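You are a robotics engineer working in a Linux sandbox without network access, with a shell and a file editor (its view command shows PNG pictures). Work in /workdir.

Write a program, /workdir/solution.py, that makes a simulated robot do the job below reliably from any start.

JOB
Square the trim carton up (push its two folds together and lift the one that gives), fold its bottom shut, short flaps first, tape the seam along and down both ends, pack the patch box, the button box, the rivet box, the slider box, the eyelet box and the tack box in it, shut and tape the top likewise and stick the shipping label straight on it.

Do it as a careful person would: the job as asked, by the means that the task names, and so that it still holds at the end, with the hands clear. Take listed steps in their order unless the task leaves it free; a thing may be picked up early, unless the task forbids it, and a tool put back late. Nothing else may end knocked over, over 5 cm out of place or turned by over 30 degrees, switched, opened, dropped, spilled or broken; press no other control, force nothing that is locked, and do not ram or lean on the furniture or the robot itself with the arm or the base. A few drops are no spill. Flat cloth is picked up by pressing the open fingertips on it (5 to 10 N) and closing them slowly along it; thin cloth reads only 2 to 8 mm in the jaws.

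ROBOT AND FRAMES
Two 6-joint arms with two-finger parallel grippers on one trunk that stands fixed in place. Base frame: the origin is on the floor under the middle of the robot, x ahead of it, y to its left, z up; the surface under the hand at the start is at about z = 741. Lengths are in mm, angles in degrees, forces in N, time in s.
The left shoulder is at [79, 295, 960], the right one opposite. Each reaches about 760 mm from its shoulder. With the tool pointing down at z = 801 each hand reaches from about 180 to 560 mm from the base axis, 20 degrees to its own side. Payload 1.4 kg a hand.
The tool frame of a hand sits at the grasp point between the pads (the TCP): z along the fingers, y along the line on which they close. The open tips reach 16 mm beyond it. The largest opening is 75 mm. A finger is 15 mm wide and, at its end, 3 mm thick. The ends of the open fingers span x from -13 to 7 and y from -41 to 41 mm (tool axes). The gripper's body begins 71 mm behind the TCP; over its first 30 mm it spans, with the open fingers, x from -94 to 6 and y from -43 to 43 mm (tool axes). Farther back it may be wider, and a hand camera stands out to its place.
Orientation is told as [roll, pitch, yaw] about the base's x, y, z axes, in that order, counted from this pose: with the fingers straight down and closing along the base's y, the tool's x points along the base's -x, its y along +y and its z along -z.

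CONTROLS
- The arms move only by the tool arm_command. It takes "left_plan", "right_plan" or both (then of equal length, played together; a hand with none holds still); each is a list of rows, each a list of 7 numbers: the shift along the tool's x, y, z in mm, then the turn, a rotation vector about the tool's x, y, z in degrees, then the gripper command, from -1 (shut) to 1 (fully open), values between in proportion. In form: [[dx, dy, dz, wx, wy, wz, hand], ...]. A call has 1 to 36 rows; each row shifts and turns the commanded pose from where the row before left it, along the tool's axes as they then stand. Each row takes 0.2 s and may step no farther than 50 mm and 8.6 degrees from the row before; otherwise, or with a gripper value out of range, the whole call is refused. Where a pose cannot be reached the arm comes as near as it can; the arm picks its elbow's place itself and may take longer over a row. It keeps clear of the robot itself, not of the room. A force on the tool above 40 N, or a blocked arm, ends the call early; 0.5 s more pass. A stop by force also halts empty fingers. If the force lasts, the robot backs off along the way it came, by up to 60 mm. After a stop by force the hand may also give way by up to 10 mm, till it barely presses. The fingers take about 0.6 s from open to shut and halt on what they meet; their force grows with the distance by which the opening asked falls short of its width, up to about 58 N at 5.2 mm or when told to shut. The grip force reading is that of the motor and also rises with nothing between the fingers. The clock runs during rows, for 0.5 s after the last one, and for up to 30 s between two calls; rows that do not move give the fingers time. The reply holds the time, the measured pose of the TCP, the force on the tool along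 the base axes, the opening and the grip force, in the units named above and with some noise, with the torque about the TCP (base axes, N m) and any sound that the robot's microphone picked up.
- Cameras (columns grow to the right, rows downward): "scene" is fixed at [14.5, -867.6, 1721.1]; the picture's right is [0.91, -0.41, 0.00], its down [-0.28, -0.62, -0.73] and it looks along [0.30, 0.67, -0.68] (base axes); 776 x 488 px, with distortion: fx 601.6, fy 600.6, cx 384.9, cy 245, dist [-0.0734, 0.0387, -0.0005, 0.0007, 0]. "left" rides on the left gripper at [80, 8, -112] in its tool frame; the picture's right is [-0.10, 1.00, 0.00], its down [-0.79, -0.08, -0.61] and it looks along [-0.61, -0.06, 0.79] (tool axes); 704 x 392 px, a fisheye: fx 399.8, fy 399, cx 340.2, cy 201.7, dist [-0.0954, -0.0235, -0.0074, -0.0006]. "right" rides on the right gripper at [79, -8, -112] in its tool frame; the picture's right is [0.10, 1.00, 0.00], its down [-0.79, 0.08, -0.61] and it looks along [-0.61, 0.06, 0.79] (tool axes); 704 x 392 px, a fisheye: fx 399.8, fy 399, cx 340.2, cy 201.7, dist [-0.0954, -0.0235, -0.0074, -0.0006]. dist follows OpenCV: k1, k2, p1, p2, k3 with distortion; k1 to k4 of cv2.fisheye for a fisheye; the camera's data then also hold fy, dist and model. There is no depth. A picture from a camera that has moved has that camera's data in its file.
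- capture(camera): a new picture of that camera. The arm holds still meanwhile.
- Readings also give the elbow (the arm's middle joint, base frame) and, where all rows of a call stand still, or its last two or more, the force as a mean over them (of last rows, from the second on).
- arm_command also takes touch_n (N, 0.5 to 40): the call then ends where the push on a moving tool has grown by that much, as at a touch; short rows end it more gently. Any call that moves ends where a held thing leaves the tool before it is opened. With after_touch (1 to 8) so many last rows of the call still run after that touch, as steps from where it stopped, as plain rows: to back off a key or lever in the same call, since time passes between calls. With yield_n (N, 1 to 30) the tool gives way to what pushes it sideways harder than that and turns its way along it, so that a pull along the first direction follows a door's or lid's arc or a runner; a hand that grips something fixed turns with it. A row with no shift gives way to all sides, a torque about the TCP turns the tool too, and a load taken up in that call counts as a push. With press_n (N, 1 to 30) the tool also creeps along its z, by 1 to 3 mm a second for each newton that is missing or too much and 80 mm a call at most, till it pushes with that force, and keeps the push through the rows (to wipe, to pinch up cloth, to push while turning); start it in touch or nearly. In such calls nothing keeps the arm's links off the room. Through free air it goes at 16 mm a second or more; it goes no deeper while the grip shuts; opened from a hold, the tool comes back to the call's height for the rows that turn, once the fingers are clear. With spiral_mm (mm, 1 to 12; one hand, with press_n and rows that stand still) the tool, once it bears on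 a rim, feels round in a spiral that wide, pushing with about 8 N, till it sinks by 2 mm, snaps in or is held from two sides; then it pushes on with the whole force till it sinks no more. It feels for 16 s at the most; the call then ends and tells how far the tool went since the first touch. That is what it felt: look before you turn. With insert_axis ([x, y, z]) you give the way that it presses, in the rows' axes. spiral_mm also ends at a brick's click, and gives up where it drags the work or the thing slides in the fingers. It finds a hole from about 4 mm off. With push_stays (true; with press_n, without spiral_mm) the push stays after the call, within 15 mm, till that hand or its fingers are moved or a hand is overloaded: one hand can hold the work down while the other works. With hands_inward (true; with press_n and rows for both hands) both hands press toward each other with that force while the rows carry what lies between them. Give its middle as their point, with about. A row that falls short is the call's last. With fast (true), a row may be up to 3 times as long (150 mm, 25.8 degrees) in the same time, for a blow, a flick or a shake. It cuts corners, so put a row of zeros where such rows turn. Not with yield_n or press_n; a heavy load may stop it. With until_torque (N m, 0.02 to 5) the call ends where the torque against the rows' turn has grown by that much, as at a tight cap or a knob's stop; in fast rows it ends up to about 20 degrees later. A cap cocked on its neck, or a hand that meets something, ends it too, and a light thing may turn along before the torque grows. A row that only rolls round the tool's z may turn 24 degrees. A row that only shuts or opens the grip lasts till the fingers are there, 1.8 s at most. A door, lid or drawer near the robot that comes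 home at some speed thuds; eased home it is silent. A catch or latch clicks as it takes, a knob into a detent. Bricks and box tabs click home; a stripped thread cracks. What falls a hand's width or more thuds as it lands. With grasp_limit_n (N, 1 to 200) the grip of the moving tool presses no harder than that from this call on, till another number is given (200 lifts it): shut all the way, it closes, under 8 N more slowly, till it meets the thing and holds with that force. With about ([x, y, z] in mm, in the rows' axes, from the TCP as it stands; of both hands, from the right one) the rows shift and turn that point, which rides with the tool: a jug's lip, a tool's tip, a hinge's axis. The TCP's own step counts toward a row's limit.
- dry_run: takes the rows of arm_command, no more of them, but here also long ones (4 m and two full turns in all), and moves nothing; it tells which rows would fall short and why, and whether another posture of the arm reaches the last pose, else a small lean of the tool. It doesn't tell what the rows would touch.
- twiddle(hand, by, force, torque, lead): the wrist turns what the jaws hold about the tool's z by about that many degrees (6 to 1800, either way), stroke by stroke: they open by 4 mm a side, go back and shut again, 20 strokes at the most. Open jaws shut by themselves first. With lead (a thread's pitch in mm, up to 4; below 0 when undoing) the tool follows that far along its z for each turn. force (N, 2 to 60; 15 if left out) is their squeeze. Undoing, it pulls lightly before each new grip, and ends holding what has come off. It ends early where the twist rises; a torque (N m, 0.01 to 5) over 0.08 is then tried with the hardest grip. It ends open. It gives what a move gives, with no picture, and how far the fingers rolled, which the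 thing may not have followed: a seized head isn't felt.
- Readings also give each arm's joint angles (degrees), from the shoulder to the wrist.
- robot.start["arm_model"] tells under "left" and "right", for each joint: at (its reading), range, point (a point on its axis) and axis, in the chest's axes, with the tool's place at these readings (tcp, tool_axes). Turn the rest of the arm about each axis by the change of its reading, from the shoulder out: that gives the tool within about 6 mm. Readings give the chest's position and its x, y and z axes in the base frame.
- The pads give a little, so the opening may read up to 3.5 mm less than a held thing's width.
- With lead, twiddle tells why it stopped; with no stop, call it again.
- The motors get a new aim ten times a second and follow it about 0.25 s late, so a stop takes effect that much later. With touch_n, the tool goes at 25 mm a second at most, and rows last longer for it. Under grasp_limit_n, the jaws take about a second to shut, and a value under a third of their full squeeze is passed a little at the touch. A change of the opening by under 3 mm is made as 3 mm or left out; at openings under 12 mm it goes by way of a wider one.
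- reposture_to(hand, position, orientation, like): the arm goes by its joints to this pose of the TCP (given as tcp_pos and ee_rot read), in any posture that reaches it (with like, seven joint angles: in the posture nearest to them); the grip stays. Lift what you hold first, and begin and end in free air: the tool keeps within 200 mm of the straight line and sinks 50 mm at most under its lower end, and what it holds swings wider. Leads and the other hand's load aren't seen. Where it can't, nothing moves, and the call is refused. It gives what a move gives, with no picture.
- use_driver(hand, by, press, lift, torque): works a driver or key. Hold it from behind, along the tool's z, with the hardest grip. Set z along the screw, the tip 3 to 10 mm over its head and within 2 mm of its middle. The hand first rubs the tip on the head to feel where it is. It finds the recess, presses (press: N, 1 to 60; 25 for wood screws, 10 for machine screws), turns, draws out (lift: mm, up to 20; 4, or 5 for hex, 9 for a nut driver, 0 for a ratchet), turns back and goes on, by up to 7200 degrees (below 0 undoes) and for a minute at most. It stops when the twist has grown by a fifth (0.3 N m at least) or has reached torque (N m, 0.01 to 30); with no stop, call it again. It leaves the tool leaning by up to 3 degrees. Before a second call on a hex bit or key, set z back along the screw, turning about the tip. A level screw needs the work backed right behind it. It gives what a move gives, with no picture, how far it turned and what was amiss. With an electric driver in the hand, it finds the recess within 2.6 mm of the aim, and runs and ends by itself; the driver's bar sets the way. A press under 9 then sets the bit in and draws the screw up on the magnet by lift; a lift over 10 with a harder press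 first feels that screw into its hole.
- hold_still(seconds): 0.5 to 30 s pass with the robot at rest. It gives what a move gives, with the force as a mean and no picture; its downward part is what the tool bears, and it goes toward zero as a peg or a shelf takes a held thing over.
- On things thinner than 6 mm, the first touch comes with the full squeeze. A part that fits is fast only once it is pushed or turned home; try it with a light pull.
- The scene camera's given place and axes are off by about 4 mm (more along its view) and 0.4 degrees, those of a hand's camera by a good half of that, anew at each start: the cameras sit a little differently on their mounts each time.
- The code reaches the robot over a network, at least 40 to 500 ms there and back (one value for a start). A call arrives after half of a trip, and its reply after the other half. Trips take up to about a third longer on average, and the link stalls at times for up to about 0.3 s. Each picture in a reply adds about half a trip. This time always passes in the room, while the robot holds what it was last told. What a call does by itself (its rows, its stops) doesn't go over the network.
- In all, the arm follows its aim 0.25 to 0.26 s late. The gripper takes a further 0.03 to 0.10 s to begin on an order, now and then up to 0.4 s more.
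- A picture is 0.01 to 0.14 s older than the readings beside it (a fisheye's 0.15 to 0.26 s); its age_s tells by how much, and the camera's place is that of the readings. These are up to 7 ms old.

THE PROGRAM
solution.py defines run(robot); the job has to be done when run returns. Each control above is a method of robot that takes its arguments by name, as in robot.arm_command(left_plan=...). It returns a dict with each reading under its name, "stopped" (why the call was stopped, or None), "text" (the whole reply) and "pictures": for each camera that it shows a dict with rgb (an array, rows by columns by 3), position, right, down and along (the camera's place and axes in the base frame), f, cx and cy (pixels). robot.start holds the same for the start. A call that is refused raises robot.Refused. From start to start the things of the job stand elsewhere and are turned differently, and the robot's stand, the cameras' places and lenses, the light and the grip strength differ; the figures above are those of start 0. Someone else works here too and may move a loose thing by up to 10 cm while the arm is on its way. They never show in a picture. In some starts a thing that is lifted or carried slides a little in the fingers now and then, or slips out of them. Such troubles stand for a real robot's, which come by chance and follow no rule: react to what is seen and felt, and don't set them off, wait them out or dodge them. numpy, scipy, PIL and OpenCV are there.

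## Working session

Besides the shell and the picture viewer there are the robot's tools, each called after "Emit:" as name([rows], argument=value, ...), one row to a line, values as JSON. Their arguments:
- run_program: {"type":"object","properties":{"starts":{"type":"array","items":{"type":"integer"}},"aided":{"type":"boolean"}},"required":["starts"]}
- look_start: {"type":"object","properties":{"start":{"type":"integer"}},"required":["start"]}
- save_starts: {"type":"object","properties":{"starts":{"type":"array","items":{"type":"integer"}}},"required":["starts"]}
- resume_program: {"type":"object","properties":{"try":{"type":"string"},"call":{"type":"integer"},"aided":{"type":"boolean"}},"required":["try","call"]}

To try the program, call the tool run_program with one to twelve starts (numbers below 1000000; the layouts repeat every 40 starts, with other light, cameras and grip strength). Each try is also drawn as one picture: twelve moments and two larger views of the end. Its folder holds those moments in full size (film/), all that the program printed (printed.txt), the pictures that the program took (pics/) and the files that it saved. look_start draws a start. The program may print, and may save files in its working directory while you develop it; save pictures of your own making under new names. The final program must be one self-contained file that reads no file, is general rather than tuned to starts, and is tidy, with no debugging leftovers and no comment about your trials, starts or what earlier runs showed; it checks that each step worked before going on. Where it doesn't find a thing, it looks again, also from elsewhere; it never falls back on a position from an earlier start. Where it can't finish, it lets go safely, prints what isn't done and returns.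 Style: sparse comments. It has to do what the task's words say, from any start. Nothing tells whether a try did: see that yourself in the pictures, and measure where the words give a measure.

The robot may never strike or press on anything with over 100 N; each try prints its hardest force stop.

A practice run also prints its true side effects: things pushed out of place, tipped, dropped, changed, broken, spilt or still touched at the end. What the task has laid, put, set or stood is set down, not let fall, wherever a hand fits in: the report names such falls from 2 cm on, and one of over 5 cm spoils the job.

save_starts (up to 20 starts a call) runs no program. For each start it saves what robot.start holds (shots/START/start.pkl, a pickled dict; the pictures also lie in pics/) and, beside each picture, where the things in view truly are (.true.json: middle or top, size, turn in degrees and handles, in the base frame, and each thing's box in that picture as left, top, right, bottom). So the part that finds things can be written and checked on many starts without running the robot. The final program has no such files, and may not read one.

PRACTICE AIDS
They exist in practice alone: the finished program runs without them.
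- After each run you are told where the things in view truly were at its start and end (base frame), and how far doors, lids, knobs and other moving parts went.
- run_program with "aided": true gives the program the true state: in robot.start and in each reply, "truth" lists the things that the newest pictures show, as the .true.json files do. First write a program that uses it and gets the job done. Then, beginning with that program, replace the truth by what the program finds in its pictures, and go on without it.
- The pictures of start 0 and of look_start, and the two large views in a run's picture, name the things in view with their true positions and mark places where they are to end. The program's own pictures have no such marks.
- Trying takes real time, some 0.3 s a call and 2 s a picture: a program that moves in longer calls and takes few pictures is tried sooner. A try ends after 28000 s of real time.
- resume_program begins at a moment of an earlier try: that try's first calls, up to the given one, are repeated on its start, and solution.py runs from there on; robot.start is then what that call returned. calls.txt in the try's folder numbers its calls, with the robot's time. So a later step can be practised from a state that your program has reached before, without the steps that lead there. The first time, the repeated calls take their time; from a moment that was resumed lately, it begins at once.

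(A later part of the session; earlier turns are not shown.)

Emit:
resume_program(try="038_start7", call=78, aided=true)

```text
start 7: the program ran to its end; ended at 245 s after 45 calls; force stops 0; side effects: none; picture: runs/039_start7/film.png
truly, at the start (base frame, mm): trim carton middle [406.0, -35.0, 743.0], turned -93.0 degrees; patch box middle [633.0, 15.0, 759.0], turned -124.0 degrees; trim carton inside top [361.0, -33.0, 829.0], turned -93.0 degrees; button box middle [359.0, 185.0, 757.0], turned 148.0 degrees; rivet box middle [633.0, 206.0, 755.0], turned -108.0 degrees; slider box middle [594.0, 301.0, 755.0], turned -48.0 degrees; eyelet box middle [635.0, -131.0, 754.0], turned 81.0 degrees; tack box middle [361.0, 346.0, 754.0], turned 72.0 degrees; shipping label middle [516.0, -414.0, 815.0], turned -85.0 degrees; trim carton front bottom flap middle [312.0, -30.0, 743.0], turned to 0.0 degrees (shut 90.0, open 0.0); trim carton left bottom flap middle [318.0, 5.0, 750.0], turned to 0.0 degrees (shut 90.0, open 0.0); trim carton left wall middle [408.0, 1.0, 750.0], turned to 2.0 degrees (shut 90.0, open 0.0); trim carton back bottom flap middle [305.0, -200.0, 753.0], turned to 0.0 degrees (shut 90.0, open 0.0); trim carton back wall middle [398.0, -204.0, 753.0], turned to 178.0 degrees (shut 90.0, open 0.0); trim carton right bottom flap middle [307.0, -235.0, 746.0], turned to -0.0 degrees (shut 90.0, open 0.0); trim carton right wall middle [397.0, -240.0, 746.0], turned to 2.0 degrees (shut 90.0, open 0.0)
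truly, at the end (base frame, mm): trim carton middle [311.0, 9.0, 877.0], turned -93.0 degrees; patch box middle [633.0, 15.0, 759.0], turned -124.0 degrees; trim carton inside top [397.0, 4.0, 922.0], turned -93.0 degrees; button box middle [358.0, 188.0, 757.0], turned 149.0 degrees; rivet box middle [633.0, 206.0, 755.0], turned -108.0 degrees; slider box middle [594.0, 301.0, 755.0], turned -48.0 degrees; eyelet box middle [635.0, -131.0, 754.0], turned 81.0 degrees; tack box middle [361.0, 346.0, 754.0], turned 72.0 degrees; shipping label middle [516.0, -414.0, 815.0], turned -85.0 degrees; trim carton right bottom flap middle [394.0, -78.0, 928.0], turned to 85.6 degrees (shut 90.0, open 0.0); trim carton left bottom flap middle [400.0, 79.0, 926.0], turned to 87.3 degrees (shut 90.0, open 0.0); trim carton left wall middle [404.0, 122.0, 877.0], turned to 87.7 degrees (shut 90.0, open 0.0); trim carton right wall middle [390.0, -121.0, 877.0], turned to 87.7 degrees (shut 90.0, open 0.0); trim carton back bottom flap middle [485.0, -8.0, 971.0], turned to -2.4 degrees (shut 90.0, open 0.0); trim carton front bottom flap middle [311.0, 9.0, 971.0], turned to 0.5 degrees (shut 90.0, open 0.0); trim carton back wall middle [484.0, -8.0, 877.0], turned to 92.3 degrees (shut 90.0, open 0.0)
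truly, parts that move: trim carton front bottom flap turns from 90 (shut) to 0 (open) degrees: 0 at the start, 0 to 0.5 on the way, 0.5 at the end; trim carton left bottom flap turns from 90 (shut) to 0 (open) degrees: 0 at the start, 0 to 139.5 on the way, 87.3 at the end; trim carton left wall turns from 90 (shut) to 0 (open) degrees: 2 at the start, 2 to 88.2 on the way, 87.7 at the end; trim carton back bottom flap turns from 90 (shut) to 0 (open) degrees: 0 at the start, -2.4 to 0 on the way, -2.4 at the end; trim carton back wall turns from 90 (shut) to 0 (open) degrees: 178 at the start, 91.8 to 178 on the way, 92.3 at the end; trim carton right bottom flap turns from 90 (shut) to 0 (open) degrees: -0 at the start, -0 to 140.6 on the way, 85.6 at the end; trim carton right wall turns from 90 (shut) to 0 (open) degrees: 2 at the start, 2 to 88.2 on the way, 87.7 at the end; trim carton left top flap turns from 90 (shut) to 0 (open) degrees: -0.5 at the start, -0.5 to -0.5 on the way, -0.5 at the end
```

```bash
cd /workdir && ./last.sh
```

```text
/workdir/runs/039_start7
      #82 C 399,0,877 yaw -2 e3 0,0,100 shear 88 flaps -2,86,0,72 | 0,0,0,0 e2
      #87 C 399,0,877 yaw -2 e3 0,0,100 shear 88 flaps -2,136,0,137 | 0,0,0,0 e2
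      #91 C 399,0,877 yaw -2 e3 0,0,100 shear 88 flaps -2,87,0,77 | 0,0,0,0 e2
      #96 C 399,0,877 yaw -2 e3 0,0,100 shear 87 flaps -2,137,0,139 | 0,0,0,0 e2
      #100 C 399,0,877 yaw -3 e3 0,0,100 shear 88 flaps -2,84,0,80 | 0,0,0,0 e2
      #105 C 398,0,877 yaw -3 e3 0,0,100 shear 88 flaps -2,139,0,139 | 0,0,0,0 e2
      #109 C 399,0,877 yaw -3 e3 0,0,100 shear 88 flaps -2,87,0,81 | 0,0,0,0 e2
      #114 C 397,0,877 yaw -3 e3 0,0,100 shear 87 flaps -2,139,0,141 | 0,0,0,0 e2
      #117 C 397,0,877 yaw -3 e3 0,0,100 shear 87 flaps -2,139,0,140 | 0,0,0,0 e2
      #121 C 397,0,877 yaw -3 e3 0,0,100 shear 88 flaps -2,87,0,86 | 0,0,0,0 e2
      #123 C 397,0,877 yaw -3 e3 0,0,100 shear 88 flaps -2,87,0,86 | 0,0,0,0 e2
```

```bash
cd /workdir && ls old runs; cat old/k6.py; grep -n "def gun" -A14 geo.py base.py bot0.py | head -60
```

```text
old:
explore.py
fitk.py
k1.py
k2.py
k3.py
k4.py
k5.py
k6.py
k7.py
k8.py
t2.py
t3.py
t4.py

runs:
002_start1
003_start0
004_start0
005_start0
006_start0
007_start0
008_start7
009_start7
010_start7
011_start15
011_start18
011_start7
012_start18
013_start18
014_start7
015_start7
016_start7
017_start7
018_start7
019_start7
020_start7
021_start7
022_start7
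023_start7
024_start7
025_start7
026_start7
027_start7
028_start7
029_start7
030_start7
031_start7
032_start7
033_start7
034_start7
035_start7
036_start0
036_start12
036_start3
036_start7
037_start7
038_start7
039_start7
from k1 import *
def check2(P):
    best=-999
    p,R=P[0]; b=math.degrees(math.atan2(p[1]+300,p[0]-60))
    for q0 in ([b-30,30,110,20,40,60],[b-30,30,100,70,30,60],[b,20,130,-40,90,0],[b-30,20,120,-30,40,0]):
        q,e=KIN['right'].ik(p,R,q0,25); mg=99
        if e>1: continue
        for i,(p2,R2) in enumerate(P):
            q,e=KIN['right'].ik(p2,R2,q,15)
            if e>1: mg=-10+i; break
            mg=min(mg,KIN['right'].margin(q),q[2]-25)
        return mg
    return -10
for s,psis,As in ((1,(170,180,190),(0,15,30)),(-1,(130,140,150,160,170),(0,15,25))):
  for a in As:
    for c in [(330,-60),(370,-60),(410,-60),(330,-130),(370,-130),(410,-130),(370,0)]:
        print('s',s,'a',a,c,' | '.join('%d: %3d %3d'%(psi,*[check2(path(c,psi,z0,a,s,-5,42,12)) for z0 in (930,849)]) for psi in psis))
geo.py:42:def gun_pts():
geo.py-43-    P, L = [], []
geo.py-44-    for x in np.arange(-130, 1, 13.):
geo.py-45-        for y in (-14, 14):
geo.py-46-            for z in (-11, 11): P.append((x, y, z)); L.append("ghandle")
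geo.py-47-    for a in np.arange(0, 6.28, .4):
geo.py-48-        for z in (-29, 0, 29):
geo.py-49-            P.append((61 + 52 * math.cos(a), 32 + 52 * math.sin(a), z)); L.append("groll")
geo.py-50-            P.append((169 + 12 * math.cos(a), -24 + 12 * math.sin(a), z)); L.append("groller")
geo.py-51-    return np.array(P, float), np.array(L)
--
bot0.py:155:def gunR(m, phi):
bot0.py-156-    f = math.radians(phi)
bot0.py-157-    gx = -EZ*math.cos(f) - m*math.sin(f); gy = -m*math.cos(f) + EZ*math.sin(f)
bot0.py-158-    return np.column_stack([gx, gy, np.cross(gx, gy)])
bot0.py-159-cos = lambda a: math.cos(math.radians(a))
bot0.py-160-sin = lambda a: math.sin(math.radians(a))
bot0.py-161-EY = V(0,1,0); EX = V(1,0,0)
bot0.py-162-
bot0.py-163-def clamp(side, c, yaw, a, gap, b=35, off=V(0,0,0)):
bot0.py-164-    sg = 1 if side == "left" else -1
bot0.py-165-    Y = rz(yaw)
bot0.py-166-    n = Y @ V(0,-sg,0); t = Y @ turn(EY, a) @ EX
bot0.py-167-    R = axes(n * cos(b) + t * sin(b), -t)
bot0.py-168-    return c + off - n * (123 + gap) - R @ V(3, 0, 16), R, 0.8
bot0.py-169-
```

```bash
cd /workdir && cat old/k1.py | head -50; grep -l "gun" runs/*/solution.py | tr '\n' ' '; ls tmp | head -80; ls runs/004_start0/pics runs/005_start0/pics | head -60
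```

```text
from dev import *
import itertools,sys
def hand_in_gun(a,s,gx=-35):
    z=V(math.sin(math.radians(a)),0,-math.cos(math.radians(a))); y=V(0,s,0)
    return V(gx,0,0),np.column_stack([np.cross(y,z),y,z])
ROLLER=V(169,-24,8)
def gunR(m,phi):
    f=math.radians(phi)
    gx=-EZ*math.cos(f)-m*math.sin(f); gy=-m*math.cos(f)+EZ*math.sin(f)
    return np.column_stack([gx,gy,np.cross(gx,gy)])
def path(c,psi,z0,a,s,f1=-10,f2=50,f3=15):
    m=rz(psi)@V(1,0,0); hp,hR=hand_in_gun(a,s); out=[]
    for d,dz,f in [(-140,-55,f1),(-130,12,f1),(-60,12,10),(0,12,20),(60,12,30),(130,12,f2),(132,-55,f2),(132,-55,f3)]:
        G=gunR(m,f); r=V(*c,z0+dz)+m*d
        out.append((r+G@(hp-ROLLER),G@hR))
    return out
def check(side,P):
    q,e=reach(side,*P[0]); mg=99; worst=0
    if e>1: return -e,q
    for p,R in P:
        q,e=KIN[side].ik(p,R,q,15)
        if e>1: return -e,q
        mg=min(mg,KIN[side].margin(q),(q[2]-25))
    return mg,q
if __name__=="__main__":
  for z0 in (930,849):
    for s in (1,-1):
      for a in (0,25,45):
        print('z0',z0,'s',s,'a',a)
        for c in [(330,-50),(330,-150),(400,-50),(400,-150)]:
            print('  ',c,' '.join('%d:%d'%(psi,r) for psi in range(-180,180,20) for r in [check('right',path(c,psi,z0,a,s))[0]] if r>=0))
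        sys.stdout.flush()
runs/015_start7/solution.py runs/016_start7/solution.py runs/017_start7/solution.py runs/018_start7/solution.py runs/019_start7/solution.py runs/020_start7/solution.py runs/021_start7/solution.py runs/022_start7/solution.py runs/023_start7/solution.py runs/024_start7/solution.py runs/025_start7/solution.py runs/026_start7/solution.py runs/027_start7/solution.py runs/028_start7/solution.py runs/029_start7/solution.py runs/030_start7/solution.py runs/031_start7/solution.py runs/032_start7/solution.py runs/033_start7/solution.py runs/034_start7/solution.py A0.npy
A12.npy
A3.npy
A7.npy
X.npy
a.png
b.png
c.png
cal.txt
cal_true.pkl
card.png
film.png
guns.png
log.txt
m.png
m0.pkl
m0.png
m1.png
m12.pkl
m2.png
m3.pkl
m3.png
m4.png
m7.pkl
state.txt
runs/004_start0/pics:
000_left.json
000_left.png
000_right.json
000_right.png
000_scene.json
000_scene.png
002_right.json
002_right.png
004_right.json
004_right.png
007_right.json
007_right.png
009_right.json
009_right.png
011_right.json
011_right.png
014_right.json
014_right.png
016_right.json
016_right.png
018_right.json
018_right.png
021_right.json
021_right.png
023_right.json
023_right.png
025_right.json
025_right.png
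028_right.json
028_right.png
030_right.json
030_right.png
032_right.json
032_right.png
035_right.json
035_right.png

runs/005_start0/pics:
000_left.json
000_left.png
000_right.json
000_right.png
000_scene.json
000_scene.png
003_left.json
003_left.png
004_right.json
004_right.png
008_left.json
008_left.png
009_right.json
009_right.png
010_scene.json
010_scene.png
013_scene.json
013_scene.png
015_scene.json
015_scene.png
017_scene.json
```

View /workdir/tmp/guns.png

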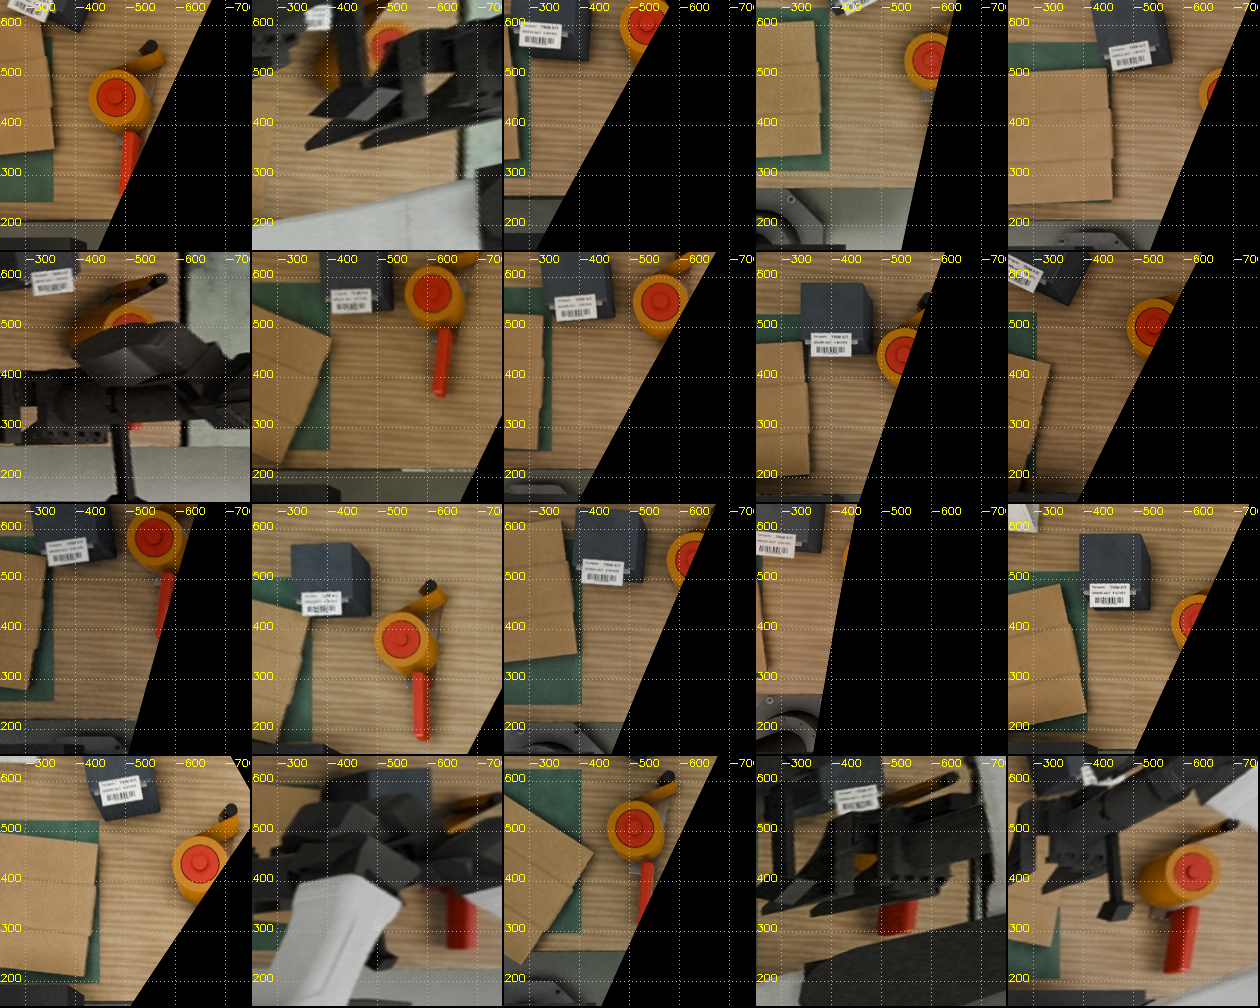

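View /workdir/tmp/card.png

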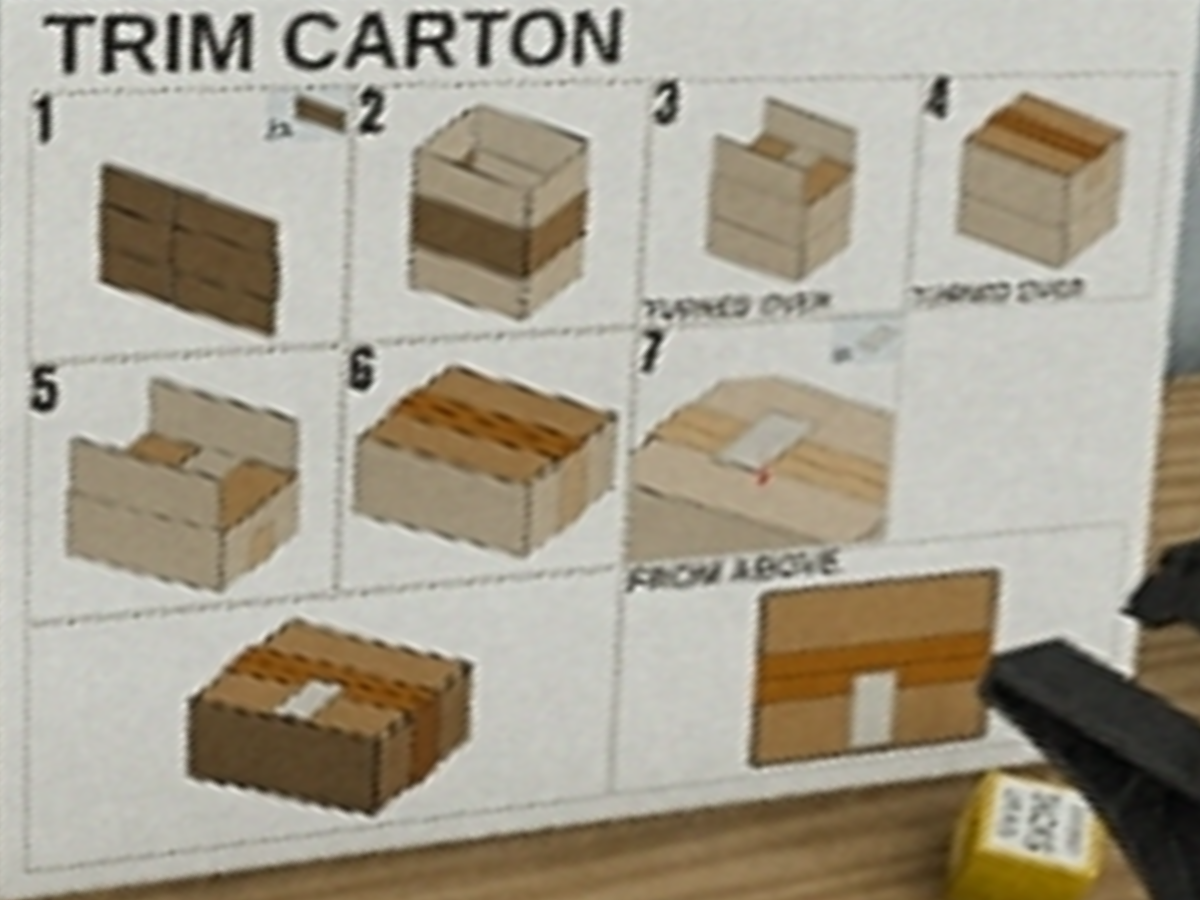

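```bash
cd /workdir && cat mont.py | head -20; ls runs/003_start0/pics/*.png runs/006_start0/pics/*.png runs/007_start0/pics/*.png| tr '\n' ' '; python3 - <<'EOF'
from dev2 import *
fs=sorted(glob.glob('runs/004_start0/pics/0[0-9][1-9]_right.png'))+sorted(glob.glob('runs/004_start0/pics/0[1-9]0_right.png'))
save('tmp/m.png',[cv2.resize(load(f).rgb,None,fx=.45,fy=.45,interpolation=cv2.INTER_AREA) for f in fs[:16]],4)
print(fs)
EOF
```

```text
import sys,cv2,numpy as np,glob
# usage: mont.py out cols scale files...
out,cols,sc=sys.argv[1],int(sys.argv[2]),float(sys.argv[3])
fs=sys.argv[4:]
ims=[cv2.imread(f) for f in fs]
h=max(i.shape[0] for i in ims); w=max(i.shape[1] for i in ims)
res=[]
for f,i in zip(fs,ims):
    c=np.zeros((h,w,3),np.uint8); c[:i.shape[0],:i.shape[1]]=i
    c=cv2.resize(c,None,fx=sc,fy=sc,interpolation=cv2.INTER_CUBIC if sc>1 else cv2.INTER_AREA)
    cv2.putText(c,f.split('/')[-1][:-4],(4,16),0,0.5,(0,255,255),1)
    res.append(c)
while len(res)%cols: res.append(res[0]*0)
cv2.imwrite(out,np.vstack([np.hstack(res[k:k+cols]) for k in range(0,len(res),cols)]))
runs/003_start0/pics/000_left.png runs/003_start0/pics/000_right.png runs/003_start0/pics/000_scene.png runs/003_start0/pics/005_scene.png runs/003_start0/pics/007_right.png runs/003_start0/pics/009_right.png runs/003_start0/pics/011_right.png runs/003_start0/pics/014_right.png runs/003_start0/pics/016_right.png runs/006_start0/pics/000_left.png runs/006_start0/pics/000_right.png runs/006_start0/pics/000_scene.png runs/006_start0/pics/023_right.png runs/006_start0/pics/025_scene.png runs/006_start0/pics/027_scene.png runs/006_start0/pics/029_scene.png runs/006_start0/pics/031_scene.png runs/006_start0/pics/033_scene.png runs/006_start0/pics/035_scene.png runs/006_start0/pics/037_scene.png runs/006_start0/pics/040_scene.png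 runs/007_start0/pics/038_left.png runs/007_start0/pics/039_right.png runs/007_start0/pics/041_left.png runs/007_start0/pics/044_left.png runs/007_start0/pics/046_left.png runs/007_start0/pics/047_scene.png runs/007_start0/pics/050_scene.png runs/007_start0/pics/053_scene.png ['runs/004_start0/pics/002_right.png', 'runs/004_start0/pics/004_right.png', 'runs/004_start0/pics/007_right.png', 'runs/004_start0/pics/009_right.png', 'runs/004_start0/pics/011_right.png', 'runs/004_start0/pics/014_right.png', 'runs/004_start0/pics/016_right.png', 'runs/004_start0/pics/018_right.png', 'runs/004_start0/pics/021_right.png', 'runs/004_start0/pics/023_right.png', 'runs/004_start0/pics/025_right.png', 'runs/004_start0/pics/028_right.png', 'runs/004_start0/pics/032_right.png', 'runs/004_start0/pics/035_right.png', 'runs/004_start0/pics/030_right.png']
```

View /workdir/tmp/m.png

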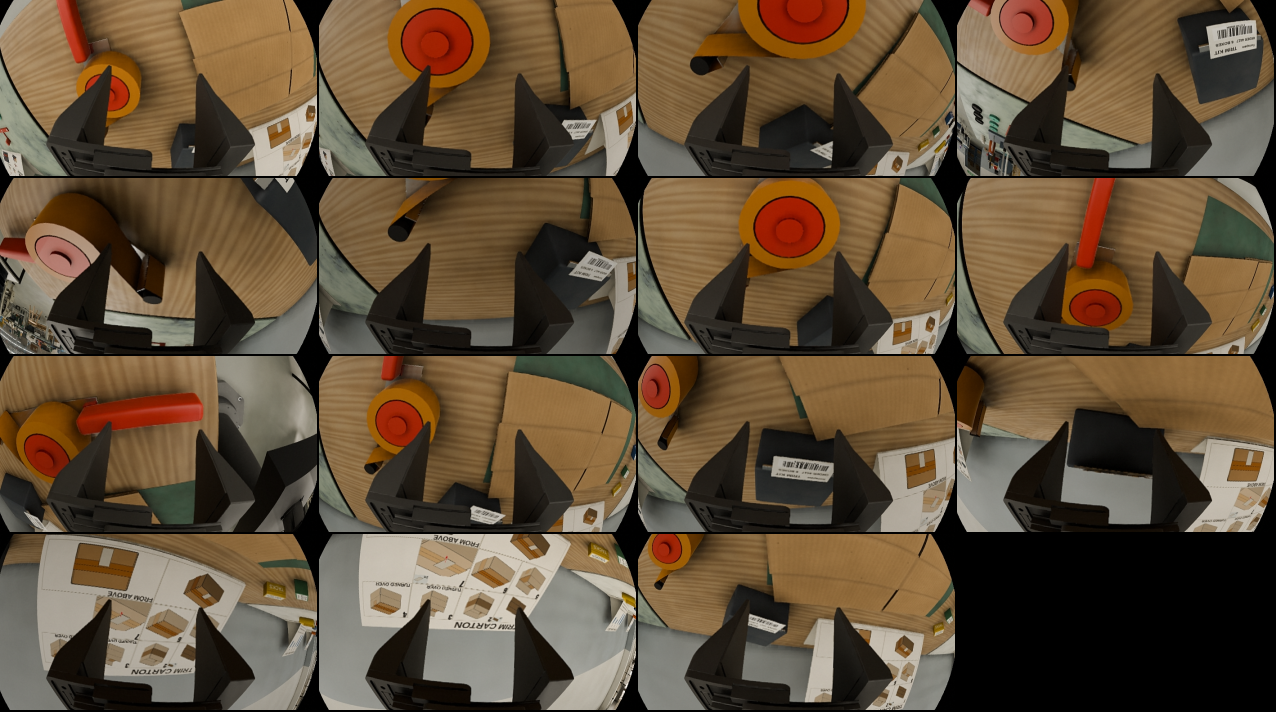

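```bash
cd /workdir && python3 - <<'EOF'
from dev2 import *
a=load('runs/004_start0/pics/011_right.png').rgb[90:330,60:400]; b=load('runs/004_start0/pics/007_right.png').rgb[0:240,80:420]
c=load('runs/007_start0/pics/038_left.png').rgb; d=load('runs/007_start0/pics/044_left.png').rgb
g=lambda i:(255*(i/255.)**.6).astype(np.uint8)
save('tmp/m.png',[cv2.resize(g(i),None,fx=2.07,fy=2.07,interpolation=cv2.INTER_CUBIC) for i in (a,b)]+[g(c),g(d)],2)
EOF
```

```text
(no output)
```

View /workdir/tmp/m.png

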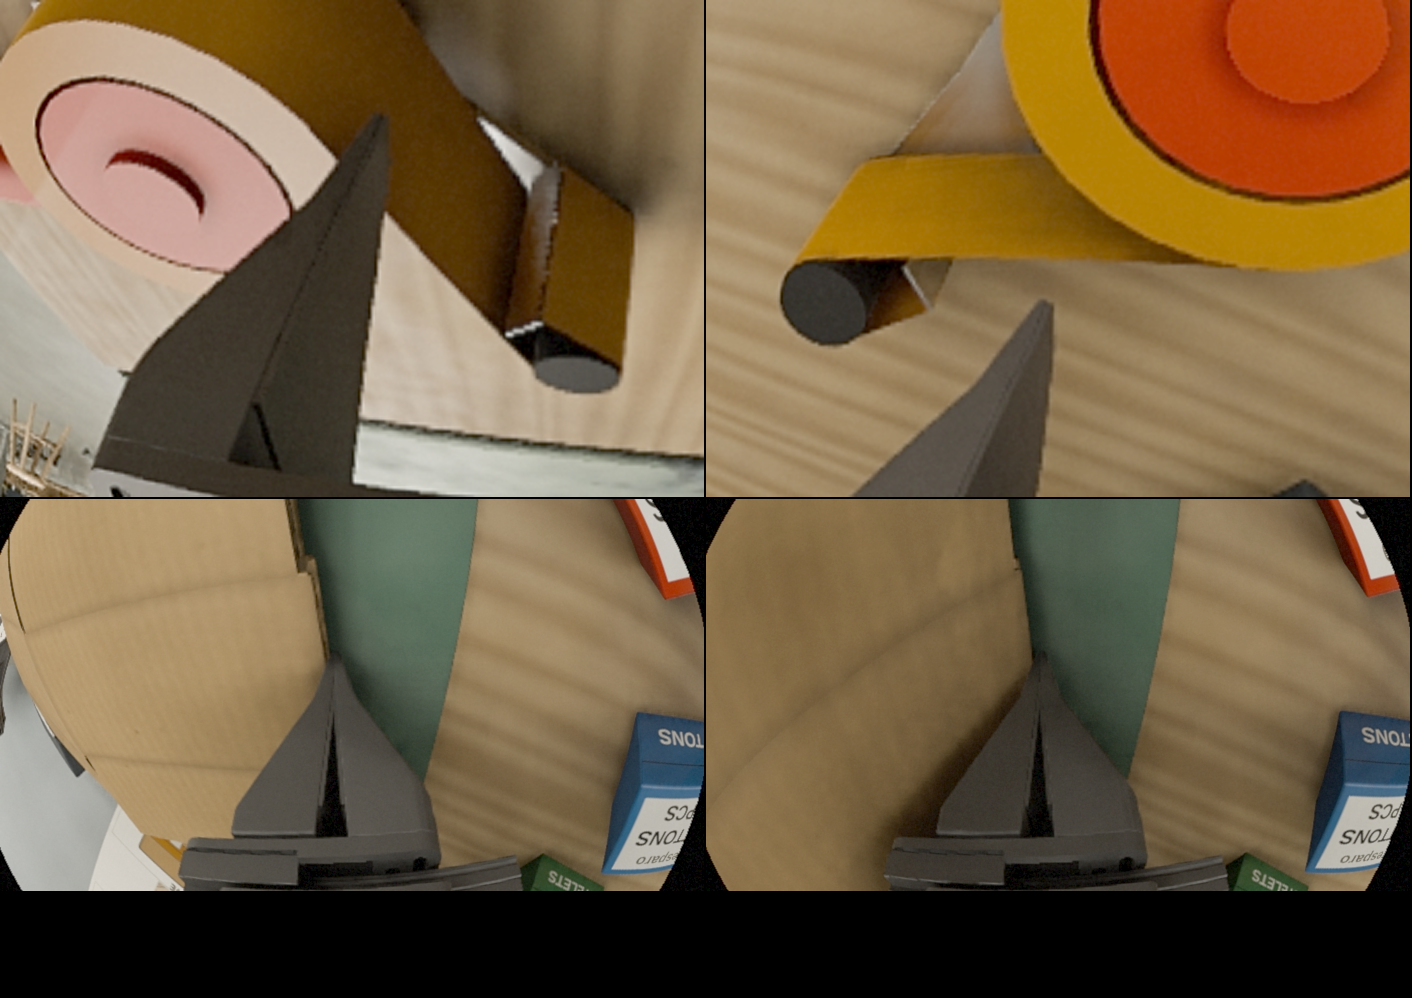

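```bash
cd /workdir && python3 - <<'EOF'
from dev2 import *
T=truth(0)
for n,t in T.items():
    if 'gun' in n or 'label' in n or n=='patch box': print(n,t)
import subprocess
print(subprocess.run("grep -h 'gun' runs/004_start0/pics/*.json runs/006_start0/*.txt | head -3 | cut -c1-600; sed -n '/^def run/,$p' runs/006_start0/solution.py | head -30",shell=True,capture_output=True,text=True).stdout)
im=np.full((900,1100,3),255,np.uint8)
px=lambda p:(int(550-p[1]),int(900-p[0]))
for s in range(20):
    T=truth(s)
    for n,t in T.items():
        if n.endswith(' box'):
            c=V(*t['centre'][:2]);R=rz(t['yaw'])[:2,:2];h=V(*t['size'][:2])/2
            cv2.polylines(im,[np.array([px(c+R@(h*k)) for k in ((1,1),(1,-1),(-1,-1),(-1,1))])],True,(0,0,200))
        if n=='shipping label':
            c=V(*t['centre'][:2]);R=rz(t['yaw'])[:2,:2]
            cv2.polylines(im,[np.array([px(c+R@(V(0,61)+V(55,55)*k)) for k in ((1,1),(1,-1),(-1,-1),(-1,1))])],True,(200,0,0))
        if n=='trim carton':
            c=V(*t['centre'][:2]);R=rz(t['yaw'])[:2,:2]
            cv2.polylines(im,[np.array([px(c+R@V(*k)) for k in ((-122,135),(293,135),(293,-135),(-122,-135))])],True,(180,220,180))
for v in range(-500,1000,100):
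    cv2.line(im,px((v,-550)),px((v,550)),(220,220,220));cv2.line(im,px((0,v)),px((900,v)),(220,220,220))
    cv2.putText(im,str(v),px((v,545)),0,.45,(0,0,0));cv2.putText(im,str(v),px((110,v)),0,.45,(0,0,0))
save('tmp/m.png',im[100:800])
EOF
```

```text
patch box {'name': 'patch box', 'centre': [420.0, 376.0, 758.0], 'size': [68.0, 50.0, 36.0], 'yaw': -73.0, 'tilt': 0, 'foot_top_z': [740.0, 776.0], 'box': [607, 218, 655, 270]}
shipping label {'name': 'shipping label', 'centre': [613.0, -339.0, 815.0], 'size': [76.0, 44.0, 0.0], 'yaw': -113.0, 'tilt': 0, 'foot_top_z': [815.0, 816.0], 'box': [82, 285, 112, 315]}
def run(robot):
    b = Bot(robot)
    t = b.truth["trim carton"]
    O = V(*t["centre"][:2], 741); yaw = t["yaw"] + 90
    u = rz(yaw) @ V(0, -1, 0); w = rz(yaw) @ V(1, 0, 0)
    P = lambda a, c, h: O + u * a + w * c + EZ * h
    RL = rz(yaw) @ rpy(-35, 0, 0)
    RR = rz(yaw) @ rpy(25, 0, 0)
    tip = lambda p, R: (p - R[:, 2] * 16, R, -1)
    b.go(left=tip(P(-135, -15, 60), RL), right=tip(P(303, -15, 60), RR))
    for h in [15, 10, 5, 0, -5, -10, -15, -20, -25,-15,-10,-5,0]:
        b.go(left=tip(P(-135, -15, h), RL), right=tip(P(303, -15, h), RR), n=2)
    for d in [10, 15, 20, 25, 30]:
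        b.go(left=tip(P(-135+d, -15, -3), RL), right=tip(P(303-d, -15, -3), RR), n=2)
    b.snap("right"); b.tell()
    for a in [5, 10, 20, 40, 60]:
        r = 150
        b.go(right=tip(P(120 + r * math.cos(math.radians(a)), -15, (r - a * 0.6) * math.sin(math.radians(a))), RR), step=6)
        b.snap("scene"); b.tell()
    RR = rz(yaw) @ rpy(45, 0, 0)
    b.go(right=tip(P(120, -15, 110), RR), step=8)
    b.snap("scene"); b.tell()
    RR = rz(yaw) @ rpy(30, -10, 0)
    b.go(right=tip(P(240, -15, 110), RR), step=8)
    b.snap("scene"); b.tell()
    robot.hold_still(seconds=10)
    b.snap("scene"); b.tell()
```

View /workdir/tmp/m.png

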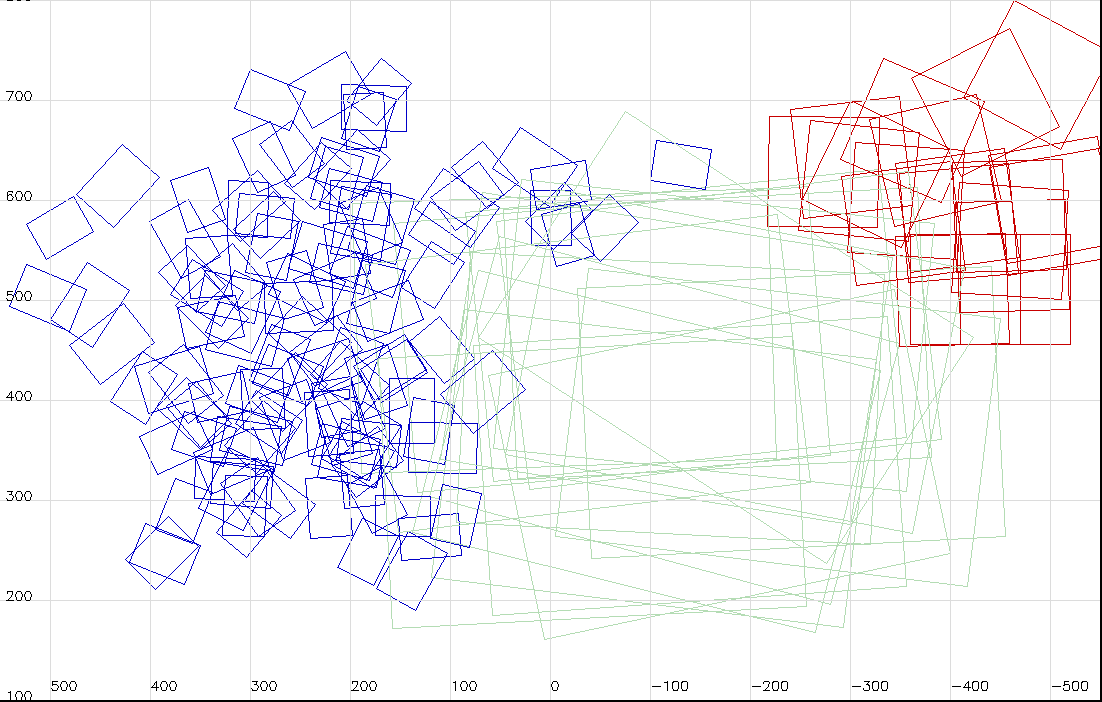

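```bash
cd /workdir && cat >> h1.py <<'EOF'
ROLLER = V(169,-24,8)
def gun_grip(a, gx=-35, s=-1):
    z = V(sin(a),0,-cos(a)); y = V(0,s,0)
    return V(gx,0,0), np.column_stack([np.cross(y,z),y,z])
def gun_spheres(grip):
    S = [(x,0,0,15) for x in range(-125,0,24)] + [(61+30*cos(t),32+30*sin(t),z,22) for t in range(0,360,60) for z in (-2,20)] + [(169,-24,z,12) for z in (-8,8,24)] + [(125,-10,z,14) for z in (-10,20)]
    S = np.array(S,float); S[:,:3] = (S[:,:3]-grip[0])@grip[1]
    return S
def gunR(m, phi):
    gx = -EZ*cos(phi) - m*sin(phi); gy = -m*cos(phi) + EZ*sin(phi)
    return np.column_stack([gx, gy, np.cross(gx, gy)])
def gun_hand(grip, roller, m, phi):
    G = gunR(m, phi); return roller + G@(grip[0]-ROLLER), G@grip[1]
EOF
cat > k12.py <<'EOF'
from dev2 import *
exec(open('h1.py').read())
a=arms(7)
def seq(side,poses):
    q=a.solve(side,*poses[0][:2])
    if q is None: return -9,None
    mg=99; Q=[]
    for i,P in enumerate(poses):
        q,e=a.kin[side].ik(P[0],P[1],q,20)
        if e>1: return -9+i,None
        mg=min(mg,a.kin[side].margin(q),q[2]-25); Q.append(q)
    return mg,Q
TAPE=[(-150,-50,0),(-135,-50,0),(-135,0,2),(-120,12,8),(-60,12,15),(0,12,25),(60,12,35),(122,12,45),(135,-50,45),(135,-50,10)]
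def tape(c,yaw,z,grip,T=TAPE):
    m=rz(yaw)@EY
    return [gun_hand(grip,V(*c,z+dz)+m*d,m,f) for d,dz,f in T]
if __name__=="__main__":
  for al in (10,20,30):
    g=gun_grip(al)
    for c in [(350,-20),(385,-20),(420,-20),(350,-80),(385,-80),(420,-80)]:
        print(al,c,' | '.join('%d: %3d %3d'%(y,*[seq('right',tape(c,y,z,g))[0] for z in (930,849)]) for y in (20,30,40,50,60,70)))
EOF
python3 k12.py
```

```text
10 (350, -20) 20:  14  14 | 30:  20  20 | 40:  26  26 | 50:  32  31 | 60:  37  24 | 70:  28  18
10 (385, -20) 20:  18  18 | 30:  24  24 | 40:  30  30 | 50:  37  33 | 60:  36  26 | 70:  27  16
10 (420, -20) 20:  22  22 | 30:  28  28 | 40:  35  35 | 50:  43  36 | 60:  35  29 | 70:  27  16
10 (350, -80) 20:  15  15 | 30:  20  20 | 40:  25  25 | 50:  31  20 | 60:  28  15 | 70:  19   6
10 (385, -80) 20:  19  19 | 30:  25  25 | 40:  31  29 | 50:  36  22 | 60:  27  17 | 70:  18   4
10 (420, -80) 20:  23  23 | 30:  29  29 | 40:  36  32 | 50:  36  25 | 60:  27  17 | 70:  17   4
20 (350, -20) 20:  -2  10 | 30:  17  17 | 40:  22  22 | 50:  27  27 | 60:  33  33 | 70:  34  27
20 (385, -20) 20:  -2  15 | 30:  20  20 | 40:  26  26 | 50:  31  31 | 60:  38  36 | 70:  33  25
20 (420, -20) 20:  -2  15 | 30:  24  24 | 40:  29  29 | 50:  36  36 | 60:  39  39 | 70:  21  24
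20 (350, -80) 20:  14  14 | 30:  17  17 | 40:  21  21 | 50:  26  26 | 60:  30  25 | 70:  27  15
20 (385, -80) 20:  16  16 | 30:  21  21 | 40:  26  26 | 50:  31  31 | 60:  33  26 | 70:  27  13
20 (420, -80) 20:  19  19 | 30:  25  25 | 40:  30  30 | 50:  37  35 | 60:  33  25 | 70:  21  12
30 (350, -20) 20:  -3  -2 | 30:  -2   7 | 40:  21  21 | 50:  25  25 | 60:  29  29 | 70:  31  34
30 (385, -20) 20:  -3  -2 | 30:  -2  15 | 40:  24  24 | 50:  28  28 | 60:  33  33 | 70:  11  35
30 (420, -20) 20:  -3  -2 | 30:  -2  18 | 40:  27  27 | 50:  32  32 | 60:  15  38 | 70:  -9  29
30 (350, -80) 20:  -2   4 | 30:  15  18 | 40:  21  21 | 50:  24  24 | 60:  27  27 | 70:  25  27
30 (385, -80) 20:  -2  12 | 30:  20  20 | 40:  24  24 | 50:  28  28 | 60:  32  32 | 70:  13  24
30 (420, -80) 20:  -2  15 | 30:  23  23 | 40:  27  27 | 50:  32  32 | 60:  17  36 | 70:  -9  22
```

```bash
cd /workdir && cat > k13.py <<'EOF'
from k12 import *
SH=[(0,68,60,75,60,75),(30,68,52,75,300,45),(60,64,38,75,360,20),(90,61,30,75,400,0),(120,60,26,62,440,0),(140,60,23,45,400,0)]
fixed=a.room['fixed']
def clr(side,Q,Cs,gaps):
    w=99
    for q,C,g in zip(Q,Cs,gaps):
        a.grip[side]=g/37.5-1
        P,r=a.spheres(side,q); n=len(P)-13-19
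        keep=np.ones(len(P),bool); keep[:n]=False; keep[-2:]=False
        for c,R,h in C.panels():
            w=min(w,(np.linalg.norm(np.maximum(np.abs((P-c)@R)-h,0),axis=1)-r)[keep].min())
    return w
def short(c,yaw,z,side,gam,t=0):
    i=1 if side=='left' else 3
    C=stand(*c,yaw,z); H,w=hinge(C,i)
    try: P=[pusher(a,side,H,w,*x,gam=gam,t=t)[0] for x in SH]
    except Failed: return -9,0
    mg,Q=seq(side,P)
    if Q is None: return mg,0
    return mg,clr(side,Q,[stand(*c,yaw,z,(0,x[0],0,x[0],0,0,0,0)) for x in SH],[x[3] for x in SH])
if __name__=="__main__":
  for c in [(350,-40),(385,-40),(385,-90)]:
    for side in SIDES:
      for gam in (0,14,25):
        print(c,side[0],gam,' | '.join('%d: '%y+' '.join('%3d/%2d'%short(c,y,z,side,gam) for z in (877,796)) for y in (0,10,20,30,40)))
EOF
python3 k13.py
```

```text
(350, -40) l 0 0:  26/ 2  26/ 5 | 10:  30/ 4  30/ 8 | 20:  26/ 6  16/11 | 30:  16/ 9   4/14 | 40:  11/11  -9/ 0
(350, -40) l 14 0:  32/ 4  32/ 8 | 10:  30/ 6  20/11 | 20:  19/ 9   8/14 | 30:  13/12  -9/ 0 | 40:  -9/ 0  -9/ 0
(350, -40) l 25 0:  32/ 0  23/ 4 | 10:  21/ 4  10/ 9 | 20:  13/ 8   0/14 | 30:  10/10  -9/ 0 | 40:  12/10  -9/ 0
(350, -40) r 0 0:  18/ 5  26/ 8 | 10:   1/ 3  16/ 5 | 20:  -9/ 0  -9/ 0 | 30:  -9/ 0  -9/ 0 | 40:  -9/ 0  -9/ 0
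(350, -40) r 14 0:  25/ 9  25/12 | 10:  24/ 8  24/11 | 20:   7/ 8  23/10 | 30:  -9/ 0   2/ 8 | 40:  -9/ 0  -9/ 0
(350, -40) r 25 0:  28/ 2  27/ 6 | 10:  24/ 2  24/ 6 | 20:  23/ 2  23/ 5 | 30:  11/ 2  23/ 5 | 40:  -9/ 0   3/ 4
(385, -40) l 0 0:  26/ 0  26/ 2 | 10:  30/ 1  30/ 5 | 20:  33/ 3  24/ 8 | 30:  22/ 6  11/12 | 40:  15/ 9   3/15
(385, -40) l 14 0:  31/ 2  31/ 5 | 10:  37/ 4  28/ 8 | 20:  25/ 7  15/12 | 30:  17/10   5/15 | 40:  13/12   0/18
(385, -40) l 25 0:  39/-2  31/ 1 | 10:  27/ 2  18/ 6 | 20:  18/ 6   7/12 | 30:  13/10   0/15 | 40:  13/10   0/15
(385, -40) r 0 0:  16/ 4  26/ 6 | 10:  -9/ 0  11/ 5 | 20:  -9/ 0  -9/ 0 | 30:  -9/ 0  -9/ 0 | 40:  -9/ 0  -9/ 0
(385, -40) r 14 0:  25/ 6  25/ 9 | 10:  24/ 6  24/ 8 | 20:   2/ 5  17/ 6 | 30:  -9/ 0  -9/ 0 | 40:  -9/ 0  -9/ 0
(385, -40) r 25 0:  28/ 0  28/ 4 | 10:  24/ 0  24/ 3 | 20:  23/ 0  23/ 2 | 30:   5/ 0  20/ 2 | 40:  -9/ 0  -9/ 0
(385, -90) l 0 0:  28/-3  28/ 0 | 10:  35/-1  35/ 3 | 20:  34/ 2  25/ 7 | 30:  24/ 6  15/12 | 40:  19/ 8   9/14
(385, -90) l 14 0:  36/ 0  36/ 3 | 10:  38/ 2  29/ 7 | 20:  27/ 6  18/12 | 30:  20/ 9  10/15 | 40:  18/11   7/17
(385, -90) l 25 0:  40/-2  32/ 2 | 10:  29/ 3  20/ 8 | 20:  21/ 7  11/13 | 30:  18/ 9   7/15 | 40:  20/ 8   9/14
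(385, -90) r 0 0:   2/ 3  18/ 6 | 10:  -9/ 0   0/ 4 | 20:  -9/ 0  -9/ 0 | 30:  -9/ 0  -9/ 0 | 40:  -9/ 0  -9/ 0
(385, -90) r 14 0:  24/ 9  24/11 | 10:   9/ 8  24/10 | 20:  -9/ 0   4/ 9 | 30:  -9/ 0  -9/ 0 | 40:  -9/ 0  -9/ 0
(385, -90) r 25 0:  24/ 2  24/ 6 | 10:  23/ 3  23/ 6 | 20:  13/ 3  23/ 5 | 30:  -9/ 0   5/ 4 | 40:  -9/ 0  -9/ 0
```

```bash
cd /workdir && cat > k14.py <<'EOF'
from k13 import *
def LG(l0,l1): return [(th,68,l0+(l1-l0)*th/90,0,T,psi) for th,T,psi in [(0,80,75),(30,420,45),(60,520,20),(90,560,0)]]
def long_(c,yaw,z,side,gam,l0,l1):
    i=0 if side=='left' else 2
    C=stand(*c,yaw,z); H,w=hinge(C,i); X=LG(l0,l1)
    try: P=[pusher(a,side,H,w,*x,gam=gam)[0] for x in X]
    except Failed: return -9,0
    mg,Q=seq(side,P)
    if Q is None: return mg,0
    return mg,clr(side,Q,[stand(*c,yaw,z,(x[0],90,x[0],90,0,0,0,0)) for x in X],[x[3] for x in X])
if __name__=="__main__":
  for c in [(385,-40),(385,-90)]:
    for side in SIDES:
      for gam in (0,20,40):
       for l0,l1 in ((55,30),(40,30)):
        print(c,side[0],gam,l0,' | '.join('%d: '%y+' '.join('%3d/%2d'%long_(c,y,z,side,gam,l0,l1) for z in (877,796)) for y in (30,45,55,65,80)))
EOF
python3 k14.py
```

```text
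(385, -40) l 0 55 30:  -9/ 0  -9/ 0 | 45:  -9/ 0  -9/ 0 | 55:  -9/ 0  -9/ 0 | 65:  -9/ 0   2/31 | 80:  21/31  31/33
(385, -40) l 0 40 30:  -9/ 0  -9/ 0 | 45:  -9/ 0  -9/ 0 | 55:  -9/ 0  -9/ 0 | 65:  -9/ 0   6/31 | 80:  13/31  31/33
(385, -40) l 20 55 30:  -9/ 0  -9/ 0 | 45:  -9/ 0  -9/ 0 | 55:   9/30  27/31 | 65:  30/30  30/32 | 80:  38/31  38/34
(385, -40) l 20 40 30:  -9/ 0  -9/ 0 | 45:  -9/ 0   9/31 | 55:  10/30  29/31 | 65:  27/30  44/32 | 80:  45/31  53/34
(385, -40) l 40 55 30:  -9/ 0  17/14 | 45:  25/11  26/13 | 55:  31/10  31/12 | 65:  39/10  39/13 | 80:  44/14  34/18
(385, -40) l 40 40 30:   9/13  30/14 | 45:  38/11  38/13 | 55:  44/10  44/12 | 65:  52/10  49/13 | 80:  53/14  41/18
(385, -40) r 0 55 30:  19/40  10/43 | 45:  28/41  13/44 | 55:  34/39  20/43 | 65:  41/38  30/41 | 80:  32/36  32/39
(385, -40) r 0 40 30:  19/40  19/43 | 45:  39/41  29/44 | 55:  48/39  34/43 | 65:  42/38  42/41 | 80:  29/36  47/39
(385, -40) r 20 55 30:   7/21   7/24 | 45:  26/24  10/27 | 55:  27/27  12/30 | 65:  32/30  17/34 | 80:  44/35  31/38
(385, -40) r 20 40 30:   6/21   6/24 | 45:  31/24  26/27 | 55:  43/27  27/30 | 65:  46/30  30/34 | 80:  52/35  41/38
(385, -40) r 40 55 30:  -9/ 0  -9/ 0 | 45:  17/ 4  12/ 4 | 55:  23/ 6   7/ 8 | 65:  22/11   7/14 | 80:  27/20  14/22
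(385, -40) r 40 40 30:  -9/ 0  -9/ 0 | 45:  16/ 4  16/ 4 | 55:  34/ 6  22/ 8 | 65:  36/11  20/14 | 80:  38/19  23/19
(385, -90) l 0 55 30:  -9/ 0  -9/ 0 | 45:  -9/ 0  -9/ 0 | 55:  -9/ 0  -9/ 0 | 65:  -9/ 0   8/28 | 80:  21/28  32/30
(385, -90) l 0 40 30:  -9/ 0  -9/ 0 | 45:  -9/ 0  -9/ 0 | 55:  -9/ 0  -9/ 0 | 65:  -9/ 0   6/28 | 80:  16/28  34/30
(385, -90) l 20 55 30:  -9/ 0  -9/ 0 | 45:  -9/ 0  -9/ 0 | 55:  16/27  29/28 | 65:  33/27  33/29 | 80:  43/29  43/31
(385, -90) l 20 40 30:  -9/ 0  -9/ 0 | 45:  -9/ 0   0/27 | 55:  10/27  32/28 | 65:  30/27  48/29 | 80:  46/29  57/31
(385, -90) l 40 55 30:  -9/ 0  16/ 9 | 45:  29/ 7  29/ 9 | 55:  36/ 7  36/ 9 | 65:  44/ 8  44/11 | 80:  48/13  38/17
(385, -90) l 40 40 30:  -9/ 0  28/ 9 | 45:  42/ 7  42/ 9 | 55:  49/ 7  49/ 9 | 65:  57/ 8  57/11 | 80:  59/13  46/17
(385, -90) r 0 55 30:  23/42   6/46 | 45:  28/42  13/46 | 55:  36/40  21/44 | 65:  35/39  33/42 | 80:  27/38  30/41
(385, -90) r 0 40 30:  28/42  22/46 | 45:  43/42  27/46 | 55:  42/40  34/44 | 65:  35/39  43/42 | 80:  21/38  39/41
(385, -90) r 20 55 30:  17/23   8/27 | 45:  23/27   6/31 | 55:  26/31  10/34 | 65:  32/34  18/37 | 80:  37/38  34/41
(385, -90) r 20 40 30:  16/23  16/27 | 45:  39/27  21/31 | 55:  41/31  24/34 | 65:  45/34  29/37 | 80:  46/38  41/41
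(385, -90) r 40 55 30:  -9/ 0  -9/ 0 | 45:  21/ 6   5/ 7 | 55:  -9/ 0   2/12 | 65:  20/16   4/19 | 80:  27/20  13/22
(385, -90) r 40 40 30:  -9/ 0  -9/ 0 | 45:  26/ 6  20/ 7 | 55:  33/10  16/12 | 65:  32/16  16/19 | 80:  34/19  22/19
```

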